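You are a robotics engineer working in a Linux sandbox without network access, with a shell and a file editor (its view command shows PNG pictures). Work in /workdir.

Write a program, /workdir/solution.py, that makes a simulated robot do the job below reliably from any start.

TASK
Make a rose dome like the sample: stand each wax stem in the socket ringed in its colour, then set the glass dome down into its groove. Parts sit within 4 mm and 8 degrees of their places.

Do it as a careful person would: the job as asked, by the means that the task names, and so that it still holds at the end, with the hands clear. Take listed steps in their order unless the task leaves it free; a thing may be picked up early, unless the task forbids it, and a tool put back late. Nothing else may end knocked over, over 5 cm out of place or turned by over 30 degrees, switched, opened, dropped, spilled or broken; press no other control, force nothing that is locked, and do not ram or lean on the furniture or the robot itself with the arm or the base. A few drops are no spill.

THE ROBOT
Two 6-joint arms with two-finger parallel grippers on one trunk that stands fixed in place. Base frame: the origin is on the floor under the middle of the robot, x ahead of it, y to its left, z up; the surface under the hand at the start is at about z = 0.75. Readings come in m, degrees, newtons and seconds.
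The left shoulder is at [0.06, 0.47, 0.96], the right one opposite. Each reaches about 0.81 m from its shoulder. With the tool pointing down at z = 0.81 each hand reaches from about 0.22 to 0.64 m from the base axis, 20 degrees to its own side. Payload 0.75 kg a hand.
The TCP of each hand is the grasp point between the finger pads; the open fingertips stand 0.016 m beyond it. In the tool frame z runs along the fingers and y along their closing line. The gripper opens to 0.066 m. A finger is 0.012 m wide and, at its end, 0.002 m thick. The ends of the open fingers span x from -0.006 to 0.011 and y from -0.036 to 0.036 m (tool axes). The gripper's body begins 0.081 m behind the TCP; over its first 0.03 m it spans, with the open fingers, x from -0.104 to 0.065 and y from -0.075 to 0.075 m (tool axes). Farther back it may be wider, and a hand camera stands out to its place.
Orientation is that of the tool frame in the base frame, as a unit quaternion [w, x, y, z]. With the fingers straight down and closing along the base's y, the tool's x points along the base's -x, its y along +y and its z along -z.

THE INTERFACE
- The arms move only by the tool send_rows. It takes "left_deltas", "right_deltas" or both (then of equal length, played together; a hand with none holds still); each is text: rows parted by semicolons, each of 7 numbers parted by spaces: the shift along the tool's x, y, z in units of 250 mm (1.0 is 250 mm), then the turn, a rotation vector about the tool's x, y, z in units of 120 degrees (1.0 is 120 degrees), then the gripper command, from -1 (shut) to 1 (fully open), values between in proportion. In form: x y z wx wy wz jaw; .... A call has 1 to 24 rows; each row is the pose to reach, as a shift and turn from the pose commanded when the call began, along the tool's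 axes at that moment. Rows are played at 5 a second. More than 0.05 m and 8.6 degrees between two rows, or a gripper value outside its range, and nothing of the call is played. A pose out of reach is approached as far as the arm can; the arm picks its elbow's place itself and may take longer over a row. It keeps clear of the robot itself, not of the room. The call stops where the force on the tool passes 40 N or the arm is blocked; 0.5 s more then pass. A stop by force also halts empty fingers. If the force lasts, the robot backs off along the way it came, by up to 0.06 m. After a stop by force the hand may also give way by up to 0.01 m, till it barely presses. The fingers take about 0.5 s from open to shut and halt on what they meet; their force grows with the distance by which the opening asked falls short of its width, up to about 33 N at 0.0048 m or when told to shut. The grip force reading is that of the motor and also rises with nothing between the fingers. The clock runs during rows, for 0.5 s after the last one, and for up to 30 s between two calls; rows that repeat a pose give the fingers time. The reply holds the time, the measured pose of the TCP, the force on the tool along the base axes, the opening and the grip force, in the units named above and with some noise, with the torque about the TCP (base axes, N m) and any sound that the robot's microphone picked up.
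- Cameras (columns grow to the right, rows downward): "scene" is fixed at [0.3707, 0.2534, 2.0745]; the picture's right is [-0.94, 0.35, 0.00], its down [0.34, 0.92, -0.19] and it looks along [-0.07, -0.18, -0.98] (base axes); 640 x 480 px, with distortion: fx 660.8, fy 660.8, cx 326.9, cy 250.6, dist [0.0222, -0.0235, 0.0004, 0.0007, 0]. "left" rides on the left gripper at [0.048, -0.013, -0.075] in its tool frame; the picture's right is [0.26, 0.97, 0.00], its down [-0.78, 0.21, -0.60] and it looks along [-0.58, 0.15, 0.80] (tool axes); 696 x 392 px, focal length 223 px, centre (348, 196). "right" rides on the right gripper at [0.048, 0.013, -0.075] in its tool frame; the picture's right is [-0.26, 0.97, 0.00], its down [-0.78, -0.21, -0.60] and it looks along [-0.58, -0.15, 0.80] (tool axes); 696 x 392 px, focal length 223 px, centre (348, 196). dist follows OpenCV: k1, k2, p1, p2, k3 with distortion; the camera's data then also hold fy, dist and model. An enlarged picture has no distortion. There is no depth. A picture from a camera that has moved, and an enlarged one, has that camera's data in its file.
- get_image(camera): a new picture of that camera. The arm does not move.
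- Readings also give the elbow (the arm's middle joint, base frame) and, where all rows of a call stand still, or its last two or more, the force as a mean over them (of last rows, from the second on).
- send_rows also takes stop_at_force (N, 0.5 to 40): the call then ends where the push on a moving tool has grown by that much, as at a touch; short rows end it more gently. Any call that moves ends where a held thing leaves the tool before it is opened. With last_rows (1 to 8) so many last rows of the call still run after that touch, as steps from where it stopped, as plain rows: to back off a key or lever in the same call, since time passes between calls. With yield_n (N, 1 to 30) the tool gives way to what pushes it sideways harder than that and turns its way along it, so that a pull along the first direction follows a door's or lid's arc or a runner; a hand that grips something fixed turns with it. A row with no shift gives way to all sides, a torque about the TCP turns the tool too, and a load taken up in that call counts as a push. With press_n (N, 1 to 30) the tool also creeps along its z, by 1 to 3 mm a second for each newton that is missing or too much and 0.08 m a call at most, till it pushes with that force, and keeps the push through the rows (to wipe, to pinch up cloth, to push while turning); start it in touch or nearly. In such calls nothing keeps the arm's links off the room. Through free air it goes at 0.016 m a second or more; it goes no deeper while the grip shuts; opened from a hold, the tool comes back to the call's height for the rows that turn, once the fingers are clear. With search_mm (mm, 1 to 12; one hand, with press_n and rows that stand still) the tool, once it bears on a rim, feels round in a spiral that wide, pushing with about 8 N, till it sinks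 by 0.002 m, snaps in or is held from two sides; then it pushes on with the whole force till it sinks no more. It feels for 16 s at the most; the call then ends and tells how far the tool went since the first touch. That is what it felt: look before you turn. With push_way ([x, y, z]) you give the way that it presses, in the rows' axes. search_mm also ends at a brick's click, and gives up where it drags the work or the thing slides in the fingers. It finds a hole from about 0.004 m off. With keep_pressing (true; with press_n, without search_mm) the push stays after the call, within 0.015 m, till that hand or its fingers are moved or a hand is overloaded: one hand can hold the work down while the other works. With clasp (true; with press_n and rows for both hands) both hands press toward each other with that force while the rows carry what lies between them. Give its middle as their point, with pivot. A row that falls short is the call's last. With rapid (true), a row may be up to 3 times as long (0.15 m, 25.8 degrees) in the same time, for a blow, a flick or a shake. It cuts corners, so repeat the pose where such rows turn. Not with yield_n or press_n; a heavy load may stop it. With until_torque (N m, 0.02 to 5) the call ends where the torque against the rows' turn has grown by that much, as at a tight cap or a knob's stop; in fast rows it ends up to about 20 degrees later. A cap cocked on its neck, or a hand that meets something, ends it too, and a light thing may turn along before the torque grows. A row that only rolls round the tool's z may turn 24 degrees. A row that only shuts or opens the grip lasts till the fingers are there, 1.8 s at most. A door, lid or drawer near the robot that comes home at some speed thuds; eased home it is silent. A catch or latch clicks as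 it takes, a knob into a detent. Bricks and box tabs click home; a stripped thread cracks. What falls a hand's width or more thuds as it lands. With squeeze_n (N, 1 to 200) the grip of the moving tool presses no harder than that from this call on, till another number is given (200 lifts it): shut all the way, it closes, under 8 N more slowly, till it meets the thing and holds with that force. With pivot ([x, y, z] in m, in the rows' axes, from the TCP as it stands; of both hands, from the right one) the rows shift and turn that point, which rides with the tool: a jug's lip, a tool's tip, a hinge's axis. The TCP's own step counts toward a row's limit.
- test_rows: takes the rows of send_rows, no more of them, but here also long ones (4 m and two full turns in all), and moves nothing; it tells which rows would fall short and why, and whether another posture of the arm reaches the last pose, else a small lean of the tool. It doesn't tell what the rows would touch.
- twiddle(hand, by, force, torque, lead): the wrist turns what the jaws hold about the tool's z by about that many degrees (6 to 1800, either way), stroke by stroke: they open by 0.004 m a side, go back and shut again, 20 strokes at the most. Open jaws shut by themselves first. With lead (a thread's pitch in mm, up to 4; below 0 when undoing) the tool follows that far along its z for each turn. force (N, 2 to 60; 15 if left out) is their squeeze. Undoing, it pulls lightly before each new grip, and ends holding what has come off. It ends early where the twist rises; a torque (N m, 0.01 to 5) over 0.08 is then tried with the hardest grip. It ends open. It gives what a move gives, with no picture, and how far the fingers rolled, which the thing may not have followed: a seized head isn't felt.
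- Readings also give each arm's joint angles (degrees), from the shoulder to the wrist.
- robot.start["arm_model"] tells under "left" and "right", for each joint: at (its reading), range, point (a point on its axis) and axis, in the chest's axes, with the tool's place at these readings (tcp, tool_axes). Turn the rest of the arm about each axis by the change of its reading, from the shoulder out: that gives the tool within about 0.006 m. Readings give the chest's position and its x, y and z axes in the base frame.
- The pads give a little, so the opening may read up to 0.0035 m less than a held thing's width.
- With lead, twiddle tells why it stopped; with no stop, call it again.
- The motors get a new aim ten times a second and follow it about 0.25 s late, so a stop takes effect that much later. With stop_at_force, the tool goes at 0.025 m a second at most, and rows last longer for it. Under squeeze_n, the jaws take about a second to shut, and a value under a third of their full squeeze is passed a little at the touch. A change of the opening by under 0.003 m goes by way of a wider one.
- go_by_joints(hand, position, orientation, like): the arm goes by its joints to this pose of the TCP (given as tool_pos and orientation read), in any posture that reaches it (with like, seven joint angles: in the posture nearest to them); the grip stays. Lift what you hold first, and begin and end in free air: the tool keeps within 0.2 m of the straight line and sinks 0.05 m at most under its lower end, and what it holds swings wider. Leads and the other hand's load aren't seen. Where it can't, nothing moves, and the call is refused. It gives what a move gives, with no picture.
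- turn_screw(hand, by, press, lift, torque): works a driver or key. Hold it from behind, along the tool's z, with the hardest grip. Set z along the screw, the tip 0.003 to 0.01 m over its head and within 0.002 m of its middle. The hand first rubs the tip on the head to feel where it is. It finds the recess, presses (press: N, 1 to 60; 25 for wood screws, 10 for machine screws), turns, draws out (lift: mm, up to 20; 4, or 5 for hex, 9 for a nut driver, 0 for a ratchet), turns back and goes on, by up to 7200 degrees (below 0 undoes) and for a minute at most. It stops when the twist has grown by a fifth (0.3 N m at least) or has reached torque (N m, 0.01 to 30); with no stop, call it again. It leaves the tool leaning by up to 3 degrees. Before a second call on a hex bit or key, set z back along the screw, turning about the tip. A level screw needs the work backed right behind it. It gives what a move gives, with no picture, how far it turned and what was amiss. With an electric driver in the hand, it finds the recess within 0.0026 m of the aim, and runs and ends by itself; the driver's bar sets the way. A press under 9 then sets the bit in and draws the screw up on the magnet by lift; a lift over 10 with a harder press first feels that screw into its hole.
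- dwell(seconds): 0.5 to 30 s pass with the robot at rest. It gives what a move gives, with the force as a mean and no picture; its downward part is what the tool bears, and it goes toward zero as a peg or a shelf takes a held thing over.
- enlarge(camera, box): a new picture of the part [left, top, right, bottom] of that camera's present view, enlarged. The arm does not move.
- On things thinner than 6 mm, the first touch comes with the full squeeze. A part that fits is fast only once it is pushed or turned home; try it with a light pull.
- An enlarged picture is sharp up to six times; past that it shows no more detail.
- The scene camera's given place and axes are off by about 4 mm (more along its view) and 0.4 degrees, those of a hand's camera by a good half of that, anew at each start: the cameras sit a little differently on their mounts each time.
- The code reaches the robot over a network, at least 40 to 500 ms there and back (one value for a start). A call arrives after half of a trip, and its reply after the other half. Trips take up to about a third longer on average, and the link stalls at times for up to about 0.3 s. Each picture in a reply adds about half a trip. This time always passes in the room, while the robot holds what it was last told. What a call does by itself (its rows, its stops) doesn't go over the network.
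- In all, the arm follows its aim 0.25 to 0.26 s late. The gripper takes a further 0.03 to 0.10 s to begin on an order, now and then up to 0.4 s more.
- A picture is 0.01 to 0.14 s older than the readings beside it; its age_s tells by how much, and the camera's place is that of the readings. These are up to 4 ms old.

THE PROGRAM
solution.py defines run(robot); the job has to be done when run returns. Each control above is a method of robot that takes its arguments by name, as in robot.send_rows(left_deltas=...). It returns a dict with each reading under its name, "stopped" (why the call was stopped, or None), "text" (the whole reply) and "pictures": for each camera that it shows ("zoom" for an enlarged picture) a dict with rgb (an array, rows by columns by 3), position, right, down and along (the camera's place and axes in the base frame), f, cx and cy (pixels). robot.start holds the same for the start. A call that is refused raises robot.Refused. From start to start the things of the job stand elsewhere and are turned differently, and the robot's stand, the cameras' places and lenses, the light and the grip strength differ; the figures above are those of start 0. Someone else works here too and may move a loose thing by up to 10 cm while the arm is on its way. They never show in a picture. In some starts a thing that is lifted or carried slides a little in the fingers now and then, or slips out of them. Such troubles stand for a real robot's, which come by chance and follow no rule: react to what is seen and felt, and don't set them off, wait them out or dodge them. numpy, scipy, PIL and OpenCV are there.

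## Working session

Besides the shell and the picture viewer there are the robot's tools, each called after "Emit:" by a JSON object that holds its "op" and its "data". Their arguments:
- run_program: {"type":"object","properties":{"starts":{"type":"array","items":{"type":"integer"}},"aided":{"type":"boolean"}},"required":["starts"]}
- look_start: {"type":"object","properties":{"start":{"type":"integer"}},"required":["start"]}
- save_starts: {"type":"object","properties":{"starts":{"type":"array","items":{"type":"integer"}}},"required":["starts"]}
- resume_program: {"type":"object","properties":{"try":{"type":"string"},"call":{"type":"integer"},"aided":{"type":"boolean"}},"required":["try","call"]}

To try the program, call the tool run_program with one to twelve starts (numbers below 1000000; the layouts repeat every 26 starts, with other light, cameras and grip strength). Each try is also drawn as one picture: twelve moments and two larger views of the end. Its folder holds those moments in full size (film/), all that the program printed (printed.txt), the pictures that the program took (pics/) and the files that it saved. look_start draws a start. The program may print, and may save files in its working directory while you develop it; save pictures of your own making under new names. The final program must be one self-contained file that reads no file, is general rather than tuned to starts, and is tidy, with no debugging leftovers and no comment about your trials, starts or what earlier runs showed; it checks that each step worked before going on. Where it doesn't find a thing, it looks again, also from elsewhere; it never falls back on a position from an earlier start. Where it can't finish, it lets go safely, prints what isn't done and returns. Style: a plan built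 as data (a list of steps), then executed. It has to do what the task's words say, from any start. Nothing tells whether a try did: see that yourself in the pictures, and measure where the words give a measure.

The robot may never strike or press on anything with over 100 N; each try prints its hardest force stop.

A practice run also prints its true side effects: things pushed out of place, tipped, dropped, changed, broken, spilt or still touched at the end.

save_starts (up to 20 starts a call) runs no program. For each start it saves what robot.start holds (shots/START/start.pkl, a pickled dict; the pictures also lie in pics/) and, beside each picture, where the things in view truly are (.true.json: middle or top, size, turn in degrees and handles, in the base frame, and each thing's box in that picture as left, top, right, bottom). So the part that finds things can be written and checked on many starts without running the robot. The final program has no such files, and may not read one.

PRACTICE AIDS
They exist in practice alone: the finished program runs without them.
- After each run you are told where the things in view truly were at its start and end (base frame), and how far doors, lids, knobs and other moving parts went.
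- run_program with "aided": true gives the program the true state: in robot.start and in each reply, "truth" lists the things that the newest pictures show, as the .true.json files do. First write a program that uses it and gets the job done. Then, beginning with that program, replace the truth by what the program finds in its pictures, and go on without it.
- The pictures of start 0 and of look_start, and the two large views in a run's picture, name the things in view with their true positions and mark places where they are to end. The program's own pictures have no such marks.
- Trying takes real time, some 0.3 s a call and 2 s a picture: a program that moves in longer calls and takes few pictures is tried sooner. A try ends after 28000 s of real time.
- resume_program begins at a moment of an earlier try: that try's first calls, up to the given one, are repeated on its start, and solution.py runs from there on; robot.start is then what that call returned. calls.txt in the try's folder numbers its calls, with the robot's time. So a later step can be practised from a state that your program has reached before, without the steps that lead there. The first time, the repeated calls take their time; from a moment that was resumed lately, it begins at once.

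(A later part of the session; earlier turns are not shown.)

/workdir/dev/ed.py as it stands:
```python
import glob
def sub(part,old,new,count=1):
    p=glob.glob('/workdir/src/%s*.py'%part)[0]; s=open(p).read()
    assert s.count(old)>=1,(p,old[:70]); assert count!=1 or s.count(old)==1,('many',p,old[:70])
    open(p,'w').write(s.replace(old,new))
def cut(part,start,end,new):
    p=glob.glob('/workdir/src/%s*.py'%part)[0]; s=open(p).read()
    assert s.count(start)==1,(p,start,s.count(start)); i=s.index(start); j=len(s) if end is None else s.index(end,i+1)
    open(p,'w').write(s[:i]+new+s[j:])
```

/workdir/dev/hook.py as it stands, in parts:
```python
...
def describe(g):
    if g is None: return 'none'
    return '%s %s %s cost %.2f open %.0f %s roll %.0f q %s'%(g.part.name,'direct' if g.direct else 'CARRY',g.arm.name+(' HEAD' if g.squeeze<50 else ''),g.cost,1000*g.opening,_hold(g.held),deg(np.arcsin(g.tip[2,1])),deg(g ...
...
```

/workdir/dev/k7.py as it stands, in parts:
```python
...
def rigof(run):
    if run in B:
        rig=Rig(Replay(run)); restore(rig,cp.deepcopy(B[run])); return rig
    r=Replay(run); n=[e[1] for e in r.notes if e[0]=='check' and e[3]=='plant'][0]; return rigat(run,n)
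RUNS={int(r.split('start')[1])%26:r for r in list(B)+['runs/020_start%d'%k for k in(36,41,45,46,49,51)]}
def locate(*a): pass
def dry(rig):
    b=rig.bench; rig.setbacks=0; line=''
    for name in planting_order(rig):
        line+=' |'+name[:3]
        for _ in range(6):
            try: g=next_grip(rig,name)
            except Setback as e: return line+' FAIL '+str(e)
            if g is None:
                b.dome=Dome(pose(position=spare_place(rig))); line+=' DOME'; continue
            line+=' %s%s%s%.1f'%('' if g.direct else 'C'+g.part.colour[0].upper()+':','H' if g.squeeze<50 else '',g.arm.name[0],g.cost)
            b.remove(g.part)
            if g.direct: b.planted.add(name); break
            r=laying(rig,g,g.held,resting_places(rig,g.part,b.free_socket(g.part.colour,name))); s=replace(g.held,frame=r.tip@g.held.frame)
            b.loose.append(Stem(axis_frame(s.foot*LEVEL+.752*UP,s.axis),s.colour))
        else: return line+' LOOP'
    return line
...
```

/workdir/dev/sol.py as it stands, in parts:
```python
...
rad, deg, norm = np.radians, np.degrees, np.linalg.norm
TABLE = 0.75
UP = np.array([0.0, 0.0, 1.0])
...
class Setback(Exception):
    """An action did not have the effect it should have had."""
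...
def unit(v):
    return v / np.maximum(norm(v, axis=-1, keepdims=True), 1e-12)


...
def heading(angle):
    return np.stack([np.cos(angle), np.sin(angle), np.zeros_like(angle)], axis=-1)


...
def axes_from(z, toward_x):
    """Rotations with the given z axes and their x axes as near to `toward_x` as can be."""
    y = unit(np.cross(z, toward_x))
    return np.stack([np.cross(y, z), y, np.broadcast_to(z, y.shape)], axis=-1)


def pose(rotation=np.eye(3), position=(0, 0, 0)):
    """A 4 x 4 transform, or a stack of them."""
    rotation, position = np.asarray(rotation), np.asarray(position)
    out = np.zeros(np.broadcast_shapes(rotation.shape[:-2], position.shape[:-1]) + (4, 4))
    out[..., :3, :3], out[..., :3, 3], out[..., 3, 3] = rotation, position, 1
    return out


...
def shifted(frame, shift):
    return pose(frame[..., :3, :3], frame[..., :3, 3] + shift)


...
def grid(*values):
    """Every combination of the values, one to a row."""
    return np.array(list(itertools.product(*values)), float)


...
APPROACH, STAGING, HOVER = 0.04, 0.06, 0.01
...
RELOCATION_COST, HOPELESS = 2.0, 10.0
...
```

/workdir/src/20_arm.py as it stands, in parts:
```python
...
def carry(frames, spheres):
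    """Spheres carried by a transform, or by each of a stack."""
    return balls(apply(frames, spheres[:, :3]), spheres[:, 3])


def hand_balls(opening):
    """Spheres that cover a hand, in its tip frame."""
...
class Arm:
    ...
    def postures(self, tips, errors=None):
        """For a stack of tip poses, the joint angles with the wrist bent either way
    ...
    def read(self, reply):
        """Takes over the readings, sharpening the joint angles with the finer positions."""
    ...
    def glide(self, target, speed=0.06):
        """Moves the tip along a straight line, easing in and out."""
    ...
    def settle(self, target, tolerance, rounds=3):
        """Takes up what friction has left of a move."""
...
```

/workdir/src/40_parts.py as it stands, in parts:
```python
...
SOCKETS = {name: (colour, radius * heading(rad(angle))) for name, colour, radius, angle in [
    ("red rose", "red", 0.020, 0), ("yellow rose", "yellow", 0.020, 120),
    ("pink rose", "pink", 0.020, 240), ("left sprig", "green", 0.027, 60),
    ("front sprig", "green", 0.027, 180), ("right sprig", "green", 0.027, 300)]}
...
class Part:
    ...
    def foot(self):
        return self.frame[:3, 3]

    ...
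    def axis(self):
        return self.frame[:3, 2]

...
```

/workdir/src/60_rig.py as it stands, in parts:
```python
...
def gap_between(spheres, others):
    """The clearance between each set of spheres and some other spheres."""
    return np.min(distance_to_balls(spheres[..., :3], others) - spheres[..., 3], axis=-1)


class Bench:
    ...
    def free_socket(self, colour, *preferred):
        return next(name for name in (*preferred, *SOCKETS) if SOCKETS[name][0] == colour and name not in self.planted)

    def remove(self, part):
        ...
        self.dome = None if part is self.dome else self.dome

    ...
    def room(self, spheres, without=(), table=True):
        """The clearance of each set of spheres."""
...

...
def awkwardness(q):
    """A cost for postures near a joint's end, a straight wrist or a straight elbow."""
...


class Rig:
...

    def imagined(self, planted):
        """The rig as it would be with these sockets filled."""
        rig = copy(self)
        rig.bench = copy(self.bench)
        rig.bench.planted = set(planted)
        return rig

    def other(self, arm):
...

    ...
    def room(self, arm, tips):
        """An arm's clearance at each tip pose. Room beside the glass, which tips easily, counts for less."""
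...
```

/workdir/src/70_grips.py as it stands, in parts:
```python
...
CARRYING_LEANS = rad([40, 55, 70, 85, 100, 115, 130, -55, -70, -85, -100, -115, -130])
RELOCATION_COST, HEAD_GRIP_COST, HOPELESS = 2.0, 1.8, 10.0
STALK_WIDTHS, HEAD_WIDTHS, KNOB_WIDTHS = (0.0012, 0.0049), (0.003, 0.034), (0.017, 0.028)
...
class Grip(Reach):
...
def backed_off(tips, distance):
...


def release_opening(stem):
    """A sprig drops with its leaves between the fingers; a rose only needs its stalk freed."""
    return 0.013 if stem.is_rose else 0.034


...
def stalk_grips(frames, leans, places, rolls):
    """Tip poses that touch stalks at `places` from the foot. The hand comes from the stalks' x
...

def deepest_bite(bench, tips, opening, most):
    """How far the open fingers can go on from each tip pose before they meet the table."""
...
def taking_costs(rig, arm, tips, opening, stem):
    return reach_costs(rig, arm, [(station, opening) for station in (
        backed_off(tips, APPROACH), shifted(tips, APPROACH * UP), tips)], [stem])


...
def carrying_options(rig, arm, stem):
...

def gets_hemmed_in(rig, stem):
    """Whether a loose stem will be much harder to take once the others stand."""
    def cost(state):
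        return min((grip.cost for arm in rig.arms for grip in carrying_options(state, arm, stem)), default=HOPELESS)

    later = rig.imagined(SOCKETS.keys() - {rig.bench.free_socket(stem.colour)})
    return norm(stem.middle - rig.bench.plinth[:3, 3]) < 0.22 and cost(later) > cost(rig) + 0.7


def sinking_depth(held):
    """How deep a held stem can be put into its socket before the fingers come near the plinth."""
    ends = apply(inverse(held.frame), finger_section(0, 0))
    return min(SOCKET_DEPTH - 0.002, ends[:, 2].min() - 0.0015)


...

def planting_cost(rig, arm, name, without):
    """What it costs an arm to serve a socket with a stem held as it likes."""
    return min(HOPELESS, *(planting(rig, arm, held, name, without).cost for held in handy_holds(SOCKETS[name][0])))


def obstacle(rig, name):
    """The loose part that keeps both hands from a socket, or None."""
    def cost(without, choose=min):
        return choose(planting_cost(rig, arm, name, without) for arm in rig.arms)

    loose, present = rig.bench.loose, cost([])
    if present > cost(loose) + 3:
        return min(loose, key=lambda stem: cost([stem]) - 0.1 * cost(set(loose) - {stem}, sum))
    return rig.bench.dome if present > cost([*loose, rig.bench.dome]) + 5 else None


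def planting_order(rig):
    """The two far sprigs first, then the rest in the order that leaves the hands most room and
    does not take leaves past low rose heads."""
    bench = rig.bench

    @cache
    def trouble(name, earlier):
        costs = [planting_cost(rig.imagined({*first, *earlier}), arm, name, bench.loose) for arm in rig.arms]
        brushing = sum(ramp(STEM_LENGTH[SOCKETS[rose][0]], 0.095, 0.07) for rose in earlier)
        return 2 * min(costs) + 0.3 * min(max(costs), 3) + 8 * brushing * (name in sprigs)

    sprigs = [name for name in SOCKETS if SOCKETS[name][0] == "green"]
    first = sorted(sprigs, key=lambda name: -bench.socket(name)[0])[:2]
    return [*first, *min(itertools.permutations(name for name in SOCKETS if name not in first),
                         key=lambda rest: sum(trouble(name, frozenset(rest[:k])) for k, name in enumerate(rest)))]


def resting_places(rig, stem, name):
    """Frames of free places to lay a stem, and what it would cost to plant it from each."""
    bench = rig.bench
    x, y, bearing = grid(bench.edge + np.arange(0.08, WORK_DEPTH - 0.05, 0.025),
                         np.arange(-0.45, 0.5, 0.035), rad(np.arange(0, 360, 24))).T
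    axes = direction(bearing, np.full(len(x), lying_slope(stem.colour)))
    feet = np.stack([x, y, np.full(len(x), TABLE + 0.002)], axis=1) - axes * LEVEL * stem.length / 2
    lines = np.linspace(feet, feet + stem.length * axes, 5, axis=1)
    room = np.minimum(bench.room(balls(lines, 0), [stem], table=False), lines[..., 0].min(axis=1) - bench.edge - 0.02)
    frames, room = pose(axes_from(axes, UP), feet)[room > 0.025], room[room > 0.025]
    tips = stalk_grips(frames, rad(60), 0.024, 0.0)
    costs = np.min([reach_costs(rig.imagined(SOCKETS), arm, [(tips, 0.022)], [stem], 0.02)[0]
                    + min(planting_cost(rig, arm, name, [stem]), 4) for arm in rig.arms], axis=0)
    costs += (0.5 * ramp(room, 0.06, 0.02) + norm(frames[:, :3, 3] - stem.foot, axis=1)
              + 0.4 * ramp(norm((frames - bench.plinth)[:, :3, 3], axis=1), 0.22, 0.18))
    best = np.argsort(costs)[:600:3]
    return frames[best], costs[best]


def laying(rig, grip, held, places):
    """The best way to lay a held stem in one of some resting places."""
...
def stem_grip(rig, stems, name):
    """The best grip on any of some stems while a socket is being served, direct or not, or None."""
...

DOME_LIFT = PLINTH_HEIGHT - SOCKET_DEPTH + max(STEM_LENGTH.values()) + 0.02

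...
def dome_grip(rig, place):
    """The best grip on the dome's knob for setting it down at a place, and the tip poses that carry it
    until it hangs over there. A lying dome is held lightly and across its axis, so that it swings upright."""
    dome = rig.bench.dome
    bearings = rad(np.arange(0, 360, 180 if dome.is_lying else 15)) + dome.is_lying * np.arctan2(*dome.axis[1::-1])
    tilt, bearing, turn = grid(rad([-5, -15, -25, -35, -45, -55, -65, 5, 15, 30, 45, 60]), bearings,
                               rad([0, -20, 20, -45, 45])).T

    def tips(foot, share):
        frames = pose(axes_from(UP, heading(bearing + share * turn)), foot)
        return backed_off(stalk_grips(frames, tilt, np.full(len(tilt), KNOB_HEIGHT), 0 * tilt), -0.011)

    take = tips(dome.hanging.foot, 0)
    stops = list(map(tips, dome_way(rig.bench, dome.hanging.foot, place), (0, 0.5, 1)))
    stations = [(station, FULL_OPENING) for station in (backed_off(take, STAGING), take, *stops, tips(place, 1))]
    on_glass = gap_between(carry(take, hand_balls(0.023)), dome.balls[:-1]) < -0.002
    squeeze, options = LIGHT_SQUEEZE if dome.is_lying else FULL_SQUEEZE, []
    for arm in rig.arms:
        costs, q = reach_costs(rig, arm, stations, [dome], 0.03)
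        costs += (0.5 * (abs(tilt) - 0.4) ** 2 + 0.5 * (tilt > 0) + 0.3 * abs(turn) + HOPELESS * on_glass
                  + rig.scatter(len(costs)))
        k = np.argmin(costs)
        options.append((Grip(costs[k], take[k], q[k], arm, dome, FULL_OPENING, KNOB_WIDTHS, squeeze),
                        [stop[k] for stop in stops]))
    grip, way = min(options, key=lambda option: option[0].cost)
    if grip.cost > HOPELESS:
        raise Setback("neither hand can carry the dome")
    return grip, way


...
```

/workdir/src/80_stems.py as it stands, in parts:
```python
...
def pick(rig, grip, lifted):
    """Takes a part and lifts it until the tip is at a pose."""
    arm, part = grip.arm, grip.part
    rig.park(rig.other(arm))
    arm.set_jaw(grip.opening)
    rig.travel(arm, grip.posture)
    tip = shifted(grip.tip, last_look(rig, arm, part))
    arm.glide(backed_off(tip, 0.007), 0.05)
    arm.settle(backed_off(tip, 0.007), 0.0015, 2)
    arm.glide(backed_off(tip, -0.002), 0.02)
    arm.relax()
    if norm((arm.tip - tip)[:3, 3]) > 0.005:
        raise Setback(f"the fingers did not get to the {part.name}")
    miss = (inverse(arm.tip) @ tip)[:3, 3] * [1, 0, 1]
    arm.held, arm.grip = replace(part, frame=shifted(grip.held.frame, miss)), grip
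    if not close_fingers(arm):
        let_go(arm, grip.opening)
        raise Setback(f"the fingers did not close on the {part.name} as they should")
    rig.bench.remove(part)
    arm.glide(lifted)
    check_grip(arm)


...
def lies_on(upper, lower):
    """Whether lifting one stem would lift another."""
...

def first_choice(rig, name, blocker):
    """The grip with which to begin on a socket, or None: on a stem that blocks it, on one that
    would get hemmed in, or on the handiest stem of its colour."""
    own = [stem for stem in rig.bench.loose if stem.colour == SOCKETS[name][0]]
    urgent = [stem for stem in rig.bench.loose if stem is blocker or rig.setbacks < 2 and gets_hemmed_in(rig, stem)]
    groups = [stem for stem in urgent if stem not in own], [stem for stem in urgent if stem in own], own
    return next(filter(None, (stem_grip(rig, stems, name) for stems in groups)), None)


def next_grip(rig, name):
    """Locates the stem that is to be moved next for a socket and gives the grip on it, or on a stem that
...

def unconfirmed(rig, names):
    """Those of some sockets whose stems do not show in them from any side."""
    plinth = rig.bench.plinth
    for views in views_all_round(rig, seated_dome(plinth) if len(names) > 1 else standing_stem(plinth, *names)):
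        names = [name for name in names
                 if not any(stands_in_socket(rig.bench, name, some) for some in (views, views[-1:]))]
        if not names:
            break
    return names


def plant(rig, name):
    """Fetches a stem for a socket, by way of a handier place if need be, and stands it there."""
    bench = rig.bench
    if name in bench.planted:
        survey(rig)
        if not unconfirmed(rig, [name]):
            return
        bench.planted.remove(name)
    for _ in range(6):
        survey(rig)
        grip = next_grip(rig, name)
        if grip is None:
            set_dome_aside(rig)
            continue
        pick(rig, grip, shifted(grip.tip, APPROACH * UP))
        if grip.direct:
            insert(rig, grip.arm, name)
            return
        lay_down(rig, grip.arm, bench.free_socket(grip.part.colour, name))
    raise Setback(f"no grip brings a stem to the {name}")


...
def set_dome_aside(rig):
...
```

```bash
cd /workdir; cat > /tmp/y.py <<'EOF'
__name__='x'
exec(open('/workdir/dev/k7.py').read())
np.set_printoptions(precision=1)
for k,col in (23,'green'),(8,'green'),(20,'yellow'):
    rig=rigof(RUNS[k]); b=rig.bench; rig.setbacks=0
    stem=max((s for s in b.loose if s.colour==col),key=lambda s:s.foot[0]); print(k,stem.foot*1000,stem.axis,stem.head*1000)
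    for arm in rig.arms:
        opening = 0.046 if stem.is_rose else 0.038
        lean, skew = rad(grid([38, 45, 55, 70, 90, 110, 125, -55, -70, -90, -110, -125, -135, -142], range(-60, 61, 15))).T
        tips = stalk_grips(pose(axes_from(heading(np.arctan2(*stem.axis[1::-1]) + skew), UP), stem.head),lean, 0 * lean, 0 * lean)
        bite = deepest_bite(rig.bench, tips, opening, 0.009) - 0.001
        tips = backed_off(tips, -bite[:, None])
        costs, q = taking_costs(rig, arm, tips, opening, stem); gap=gap_between(carry(tips, hand_balls(opening)), stem.balls)
        for i in np.argsort(costs+skew**2)[:3]: print(' ',arm.name,deg(lean[i]).round(),deg(skew[i]).round(),'%.2f bite %.1f gap %.1f'%(costs[i],1000*bite[i],1000*gap[i]),deg(q[i]))
        P=resting_places(rig,stem,b.free_socket(col))
        for st in rig,rig.imagined(SOCKETS):
            for g in sorted(carrying_options(st,arm,stem),key=lambda g:g.cost)[:1]: print('    ',describe(g),laying(rig,g,g.held,P).cost)
EOF
python3 /tmp/y.py
```

```text
23 [651.8  12.9 752. ] [-0.8  0.5  0.2] [616.4  35.9 760. ]
  left 38.0 -60.0 inf bite 8.0 gap 1.4 [nan nan nan nan nan nan]
  left 38.0 -45.0 inf bite 8.0 gap 5.3 [24.6 66.9 45.4 58.  48.  95.4]
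  left 38.0 -30.0 inf bite 8.0 gap 7.8 [28.4 58.2 63.6 67.8 28.7 94. ]
  right 38.0 -60.0 inf bite 8.0 gap 1.4 [nan nan nan nan nan nan]
  right 38.0 -45.0 inf bite 8.0 gap 5.3 [nan nan nan nan nan nan]
  right 38.0 -30.0 inf bite 8.0 gap 7.8 [nan nan nan nan nan nan]
8 [628.5 -63.2 752. ] [-0.5  0.9  0.2] [607.4 -26.6 760. ]
  left 38.0 -60.0 inf bite 8.0 gap 1.4 [nan nan nan nan nan nan]
  left 38.0 -45.0 inf bite 8.0 gap 5.3 [nan nan nan nan nan nan]
  left 38.0 -30.0 inf bite 8.0 gap 7.8 [nan nan nan nan nan nan]
  right 38.0 -60.0 inf bite 8.0 gap 1.4 [nan nan nan nan nan nan]
  right 38.0 -45.0 inf bite 8.0 gap 5.3 [nan nan nan nan nan nan]
  right 38.0 -30.0 inf bite 8.0 gap 7.8 [nan nan nan nan nan nan]
20 [598.    2.1 752. ] [-0.8 -0.6  0.2] [551.2 -31.9 763.7]
  left 38.0 -60.0 inf bite 8.0 gap 3.2 [ 52.8  55.7  68.1 -68.7  26.1 -94.3]
  left 38.0 -45.0 inf bite 8.0 gap 7.5 [ 57.   62.7  53.3 -59.1  44.4 -94.4]
  left 38.0 -30.0 inf bite 8.0 gap 8.6 [nan nan nan nan nan nan]
     yellow stem direct left cost 1.37 open 11 lean -85 place 31.8 bite 4.3 y 0.0 roll -44 q [38 56 62 40 26 49] 0.25516951228291607
     yellow stem direct left cost 1.44 open 11 lean -85 place 31.8 bite 4.3 y 0.0 roll -44 q [38 56 62 40 26 49] 0.25516951228291607
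  right -70.0 0.0 0.20 bite 8.0 gap 10.3 [42.9 55.6 50.2 -4.1 53.5  3.9]
  right 70.0 -15.0 0.16 bite 8.0 gap 9.4 [  45.2   55.5   50.9  -11.    54.8 -155.8]
  right -70.0 15.0 0.25 bite 8.0 gap 9.5 [ 40.8  55.8  49.9   3.1  53.9 -16.4]
     yellow stem direct right HEAD cost 2.04 open 46 lean -59 place 59.0 bite 8.0 y 0.0 roll 0 q [43 56 50 -4 54  4] inf
```

```bash
cd /workdir; cat > /tmp/y.py <<'EOF'
__name__='x'
exec(open('/workdir/dev/k7.py').read())
np.set_printoptions(precision=1)
for k,col in (23,'green'),(8,'green'):
    rig=rigof(RUNS[k]); b=rig.bench; rig.setbacks=0
    stem=max((s for s in b.loose if s.colour==col),key=lambda s:s.foot[0]); print(k,stem.foot*1000,stem.axis,stem.head*1000)
    for arm in rig.arms:
        opening = 0.038
        lean, skew = rad(grid([38, 45,50, 55,60, 70, -55, -60,-70], range(-180, 180, 15))).T
        tips = stalk_grips(pose(axes_from(heading(np.arctan2(*stem.axis[1::-1]) + skew), UP), stem.head),lean, 0 * lean, 0 * lean)
        bite = deepest_bite(rig.bench, tips, opening, 0.009) - 0.001
        tips = backed_off(tips, -bite[:, None]); aw=np.max([awkwardness(arm.postures(t)) for t in (tips,backed_off(tips,.04),shifted(tips,.04*UP))],axis=0).min(1)
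        for i in np.nonzero((aw<3)&(lean>0))[0]:
            body=arm.body(tips[i:i+1],opening); body2=arm.body(backed_off(tips[i:i+1],.04),opening)
            print(' ',arm.name,deg(lean[i]).round(),deg(skew[i]).round(),'aw %.1f floor %.1f room %.1f %.1f; w/o loose %.1f; w/o plinth %.1f; own %.1f'%(aw[i],1000*(body[0,:,2]-body[0,:,3]-TABLE).min(),1000*b.room(body,[stem],False)[0],1000*b.room(body2,[stem],False)[0],1000*b.room(body,b.loose,False)[0],1000*b.room(body,[stem,'plinth'],False)[0],1000*gap_between(body,stem.balls)[0]))
EOF
python3 /tmp/y.py | grep -v " 38.0 "
```

```text
23 [651.8  12.9 752. ] [-0.8  0.5  0.2] [616.4  35.9 760. ]
  left 45.0 -15.0 aw 0.7 floor -8.7 room -20.7 -6.2; w/o loose -20.7; w/o plinth -20.7; own 8.8
  left 45.0 0.0 aw 1.3 floor -8.7 room -33.7 -5.4; w/o loose -33.7; w/o plinth -33.7; own 9.8
  left 45.0 15.0 aw 0.5 floor -8.7 room -33.7 -5.4; w/o loose -33.7; w/o plinth -33.7; own 8.8
  left 50.0 -15.0 aw 0.5 floor 0.8 room -15.6 8.7; w/o loose -15.6; w/o plinth -15.6; own 8.8
  left 50.0 0.0 aw 0.5 floor 0.8 room -20.2 10.4; w/o loose -20.2; w/o plinth -20.2; own 9.8
8 [628.5 -63.2 752. ] [-0.5  0.9  0.2] [607.4 -26.6 760. ]
  right 45.0 90.0 aw 0.8 floor -8.7 room -57.4 -48.4; w/o loose -57.4; w/o plinth -57.4; own 0.3
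  right 45.0 105.0 aw 1.1 floor -8.7 room -73.4 -42.2; w/o loose -73.4; w/o plinth -73.4; own -0.4
  right 45.0 120.0 aw 0.5 floor -8.7 room -78.0 -44.5; w/o loose -78.0; w/o plinth -78.0; own -0.0
  right 50.0 90.0 aw 0.4 floor 0.8 room -60.4 -51.4; w/o loose -60.4; w/o plinth -60.4; own 0.0
  right 50.0 105.0 aw 0.3 floor 0.8 room -76.8 -43.9; w/o loose -76.8; w/o plinth -76.8; own 0.2
```

```bash
cd /workdir; python3 - <<'EOF'
exec(open('dev/ed.py').read())
sub('70','''    lean, skew = rad(grid([38, 45, 55, 70, 90, 110, 125, -55, -70, -90, -110, -125, -135, -142], range(-60, 61, 15))).T
''','''    lean, skew = grid(HEAD_LEANS, rad(np.arange(-60, 61, 12))).T
''')
sub('70','RELOCATION_COST, HEAD','HEAD_LEANS = rad([55, 70, 90, 110, 125, 135, 142, -38, -43, -48, -55, -70, -90, -110, -125])\nRELOCATION_COST, HEAD')
EOF
sed -i 's/\[38, 45,50, 55,60, 70, -55, -60,-70\]/[-38,-43,-48,-55,-62]/; s/(lean>0)/(lean<0)/' /tmp/y.py; python3 /tmp/y.py
```

```text
23 [651.8  12.9 752. ] [-0.8  0.5  0.2] [616.4  35.9 760. ]
  left -38.0 -15.0 aw 1.9 floor 1.2 room -11.3 7.6; w/o loose 10.8; w/o plinth -11.3; own 8.9
  left -38.0 15.0 aw 0.6 floor 1.2 room -12.9 4.4; w/o loose -6.4; w/o plinth -12.9; own 8.9
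  left -43.0 -15.0 aw 1.0 floor 0.9 room -8.6 18.4; w/o loose 15.5; w/o plinth -8.6; own 8.9
  left -43.0 0.0 aw 1.8 floor 0.9 room -11.5 15.6; w/o loose 3.6; w/o plinth -11.5; own 9.9
  left -43.0 15.0 aw 0.5 floor 0.9 room -9.9 15.6; w/o loose 0.8; w/o plinth -9.9; own 8.9
  left -48.0 -15.0 aw 0.5 floor 0.8 room -3.0 29.5; w/o loose 21.7; w/o plinth -3.0; own 8.9
  left -48.0 0.0 aw 0.5 floor 0.8 room -4.7 26.5; w/o loose 12.1; w/o plinth -4.7; own 9.9
8 [628.5 -63.2 752. ] [-0.5  0.9  0.2] [607.4 -26.6 760. ]
  right -38.0 75.0 aw 0.5 floor 1.2 room -58.5 -49.9; w/o loose -58.5; w/o plinth -58.5; own -0.1
  right -38.0 90.0 aw 2.1 floor 1.2 room -53.3 -48.9; w/o loose -53.3; w/o plinth -53.3; own 0.9
  right -38.0 105.0 aw 3.0 floor 1.2 room -63.8 -43.5; w/o loose -63.8; w/o plinth -63.8; own -1.5
  right -38.0 120.0 aw 0.4 floor 1.2 room -67.1 -43.1; w/o loose -67.1; w/o plinth -67.1; own 0.5
  right -43.0 90.0 aw 1.1 floor 0.9 room -55.5 -49.0; w/o loose -55.5; w/o plinth -55.5; own 0.8
  right -43.0 105.0 aw 1.5 floor 0.9 room -71.1 -43.1; w/o loose -71.1; w/o plinth -71.1; own -1.0
  right -43.0 120.0 aw 0.5 floor 0.9 room -75.3 -45.8; w/o loose -75.3; w/o plinth -75.3; own 0.8
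  right -48.0 90.0 aw 0.4 floor 0.8 room -59.5 -49.4; w/o loose -59.5; w/o plinth -59.5; own 0.6
  right -48.0 105.0 aw 0.4 floor 0.8 room -76.0 -43.9; w/o loose -76.0; w/o plinth -76.0; own -0.3
```

```bash
cd /workdir; cat > /tmp/y2.py <<'EOF'
__name__='x'
exec(open('/workdir/dev/k7.py').read())
np.set_printoptions(precision=1)
rig=rigof(RUNS[8]); b=rig.bench; arm=rig.arms[0]
stem=max((s for s in b.loose if s.colour=='green'),key=lambda s:s.foot[0])
print(arm.shoulder*1000,rig.arms[1].shoulder*1000,deg(arm.errors[:6]),arm.errors[12:15]*1000)
lean, skew = rad(grid([-38,-43], range(-15, 50, 15))).T
tips = stalk_grips(pose(axes_from(heading(np.arctan2(*stem.axis[1::-1]) + skew), UP), stem.head),lean, 0 * lean, 0 * lean)
print(deg(arm.postures(tips)[:,0])); print(1000*norm(tips[:,:3,3]-.2158*tips[:,:3,2]-arm.shoulder,axis=1))
for k in sorted(RUNS): r=rigof(RUNS[k]); print(k,r.arms[0].shoulder*1000,r.arms[1].shoulder*1000,r.bench.plinth[:2,3]*1000)
EOF
python3 /tmp/y2.py
```

```text
[ 60. 470. 960.] [  60. -470.  960.] [ 1.3  0.4 -0.2 -2.9  0.8  0. ] [10.6 -0.9  0.6]
[[  nan   nan   nan   nan   nan   nan]
 [  nan   nan   nan   nan   nan   nan]
 [ 40.7  64.5  52.7  15.7  10.1 -14.3]
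 [ 45.1  65.9  49.9 -41.9  17.6  53.7]
 [  nan   nan   nan   nan   nan   nan]
 [  nan   nan   nan   nan   nan   nan]
 [  nan   nan   nan   nan   nan   nan]
 [ 40.7  66.1  46.3   9.2  19.7  -7.8]
 [  nan   nan   nan   nan   nan   nan]
 [  nan   nan   nan   nan   nan   nan]]
[606.9 583.4 573.3 577.9 596.8 614.7 593.1 583.9 588.2 605.4]
0 [ 60. 470. 960.] [  60. -470.  960.] [438.6 -29.5]
1 [ 60. 470. 960.] [  60. -470.  960.] [401.2 -22.8]
2 [ 60. 470. 960.] [  60. -470.  960.] [494.8  83.5]
3 [ 60. 470. 960.] [  60. -470.  960.] [403.1 -22.4]
4 [ 60. 470. 960.] [  60. -470.  960.] [491.8  29.5]
5 [ 60. 470. 960.] [  60. -470.  960.] [397.7  32.6]
6 [ 60. 470. 960.] [  60. -470.  960.] [391.4 -16. ]
7 [ 60. 470. 960.] [  60. -470.  960.] [395.9 -20.2]
8 [ 60. 470. 960.] [  60. -470.  960.] [498.7  27.4]
9 [ 60. 470. 960.] [  60. -470.  960.] [485.3 -22.5]
10 [ 60. 470. 960.] [  60. -470.  960.] [401.4 -24.5]
11 [ 60. 470. 960.] [  60. -470.  960.] [539.6  28.4]
12 [ 60. 470. 960.] [  60. -470.  960.] [499.4  26.6]
13 [ 60. 470. 960.] [  60. -470.  960.] [399.6 -20.1]
14 [ 60. 470. 960.] [  60. -470.  960.] [493.3 -16.5]
15 [ 60. 470. 960.] [  60. -470.  960.] [503.3  85.6]
16 [ 60. 470. 960.] [  60. -470.  960.] [396.9 -27.7]
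17 [ 60. 470. 960.] [  60. -470.  960.] [401.1 -25.2]
18 [ 60. 470. 960.] [  60. -470.  960.] [451.9 -26.1]
19 [ 60. 470. 960.] [  60. -470.  960.] [440.7  31. ]
20 [ 60. 470. 960.] [  60. -470.  960.] [448.3 -13.7]
21 [ 60. 470. 960.] [  60. -470.  960.] [399.2 -27.5]
22 [ 60. 470. 960.] [  60. -470.  960.] [389.7 -18.4]
23 [ 60. 470. 960.] [  60. -470.  960.] [484.7 -20.8]
24 [ 60. 470. 960.] [  60. -470.  960.] [483.7  31.6]
25 [ 60. 470. 960.] [  60. -470.  960.] [396.4 -20.1]
```

```bash
cd /workdir; python3 - <<'EOF'
exec(open('dev/ed.py').read())
sub('70','''def release_opening(''','''def on_approach(tips, distance):
    """Tip poses on the way down to a grip, which lies between the fingers' line and the vertical."""
    closing = tips[..., :3, 1]
    return shifted(tips, distance * unit(unit(UP - closing * closing[..., 2:]) - tips[..., :3, 2]))


def release_opening(''')
sub('70','''        backed_off(tips, APPROACH), shifted(tips, APPROACH * UP), tips)], [stem])''','''        on_approach(tips, APPROACH), shifted(tips, APPROACH * UP), tips)], [stem])''')
sub('70','(backed_off(take, STAGING), take,','(on_approach(take, STAGING), take,')
sub('80','''    arm.glide(backed_off(tip, 0.007), 0.05)
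    arm.settle(backed_off(tip, 0.007), 0.0015, 2)
    arm.glide(backed_off(tip, -0.002), 0.02)''','''    arm.glide(on_approach(tip, 0.007), 0.05)
    arm.settle(on_approach(tip, 0.007), 0.0015, 2)
    arm.glide(on_approach(tip, -0.002 * part.is_lying), 0.02)''')
sub('60','''    def imagined(self, planted):
        """The rig as it would be with these sockets filled."""
        rig = copy(self)
        rig.bench = copy(self.bench)
        rig.bench.planted = set(planted)
''','''    def imagined(self, planted=(), without=()):
        """The rig as it would be with more sockets filled or some loose parts gone."""
        rig = copy(self)
        rig.bench = copy(self.bench)
        rig.bench.planted = {*self.bench.planted, *planted}
        for part in without:
            rig.bench.remove(part)
''')
cut('70','def gets_hemmed_in(','def sinking_depth(','')
cut('70','def obstacle(','def planting_order(','')
sub('70','''    best = np.argsort(costs)[:600:3]
''','''    best = np.argsort(costs)[:max(np.sum(costs < costs.min() + 2.5), 1)]
    best = best[::len(best) // 400 + 1]
''')
sub('70','''DOME_LIFT =''','''def taking_cost(rig, stem):
    return min((grip.cost for arm in rig.arms for grip in carrying_options(rig, arm, stem)), default=HOPELESS)


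def gets_hemmed_in(rig, stem):
    """Whether a loose stem will be much harder to take once the others stand."""
    bench = rig.bench
    now = rig.imagined(without=bench.loose)
    later = now.imagined(SOCKETS.keys() - {bench.free_socket(stem.colour)})
    return norm(stem.middle - bench.plinth[:3, 3]) < 0.22 and taking_cost(later, stem) > taking_cost(now, stem) + 0.7


def hindrance(rig, parts, cost):
    """Of some loose parts, the one that is most to blame for a high cost, or None."""
    def left_with(kept):
        return cost(rig.imagined(without=[part for part in parts if part not in kept]))

    present = cost(rig)
    if present < 3.5 or present < left_with([]) + 2:
        return None
    return min(parts, key=lambda part: (left_with(set(parts) - {part}) - 0.1 * left_with([part])
                                        + isinstance(part, Dome)))


def next_part(rig, name):
    """The part to be moved next for a socket: one that keeps the hands from it, a stem that would get
    hemmed in, or the handiest stem of its colour; or else whatever keeps the hands from that stem."""
    def serving_cost(state):
        costs = [planting_cost(state, arm, name) for arm in rig.arms]
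        return min(costs) + 0.05 * max(costs)

    bench = rig.bench
    parts = [part for part in (*bench.loose, bench.dome) if part]
    own = [stem for stem in bench.loose if stem.colour == SOCKETS[name][0]]
    if not own:
        raise Setback(f"no stem for the {name} is to be seen")
    urgent = (stem for stem in sorted(bench.loose, key=own.count) if rig.setbacks < 2 and gets_hemmed_in(rig, stem))
    part = hindrance(rig, parts, serving_cost) or next(urgent, None)
    if part is None:
        grip = stem_grip(rig, own, name) if len(own) > 1 else None
        part = grip.part if grip else own[rig.setbacks % len(own)]
    if isinstance(part, Dome):
        return part
    near = [other for other in parts if other is not part and gap_between(part.balls, other.balls) < 0.15]
    return hindrance(rig, near, lambda state: taking_cost(state, part)) or part


DOME_LIFT =''')
sub('70','def planting_cost(rig, arm, name, without):','def planting_cost(rig, arm, name, without=()):')
cut('80','def first_choice(','def unconfirmed(','''def located_grip(rig, stem, name):
    """Locates a stem while a socket is being served, and gives the grip on it or on one that lies against it."""
    grip = stem_grip(rig, [stem], name)
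    arm = grip.arm if grip else min(rig.arms, key=lambda arm: norm(arm.shoulder - stem.middle))
    near = [other for other in rig.bench.loose if other is not stem and gap_between(stem.balls, other.balls) < 0.03]
    locate(rig, arm, stem, near)
    above = [other for other in near if lies_on(other, stem)]
    grip = stem_grip(rig, above or [stem], name) or stem_grip(rig, [stem, *near], name)
    if grip is None:
        raise Setback(f"neither hand can get at the {stem.name}")
    return grip


''')
sub('80','''        grip = next_grip(rig, name)
        if grip is None:
            set_dome_aside(rig)
            continue
''','''        part = next_part(rig, name)
        if isinstance(part, Dome):
            set_dome_aside(rig)
            continue
        grip = located_grip(rig, part, name)
''')
s=open('dev/k7.py').read()
s=s.replace("try: g=next_grip(rig,name)","try: p=next_part(rig,name); g=None if isinstance(p,Dome) else located_grip(rig,p,name)")
open('dev/k7.py','w').write(s)
EOF
export OMP_NUM_THREADS=1 OPENBLAS_NUM_THREADS=1; (python3 dev/k7.py 23 16 11 9 > /tmp/a0 2>&1 & python3 dev/k7.py 8 20 24 4 > /tmp/a1 2>&1; wait); cat /tmp/a0 /tmp/a1
```

```text
23  |rig l1.0 |lef l1.4 |red l0.6 |pin l0.2 |fro CG:Hl4.9 l1.0 |yel FAIL neither hand can get at the yellow stem 97s
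16  |lef l2.6 |rig l4.2 |pin l0.1 |fro CY:r2.3 CG:l2.4 l1.0 |yel CY:r5.0 l1.7 |red r2.3 128s
11  |lef l1.5 |rig CG:r2.5 r1.0 |red l0.6 |pin l0.9 |fro l3.4 |yel l2.3 60s
 9  |rig l1.4 |lef l2.3 |red l0.9 |pin l0.1 |fro l2.8 |yel l2.2 29s
 8  |lef l1.3 |rig l2.0 |red l1.0 |pin l0.0 |fro FAIL neither hand can get at the green stem 63s
20  |rig l1.0 |lef r1.0 |red l0.3 |pin l0.0 |fro l1.4 |yel CY:l5.0 l1.8 89s
24  |rig r1.0 |lef l1.0 |red r2.4 |pin l0.0 |fro CG:l4.2 l1.0 |yel l1.3 59s
 4  |rig l1.6 |lef l1.0 |red r1.7 |pin l1.7 |fro CG:l2.3 l1.0 |yel l1.1 82s
```

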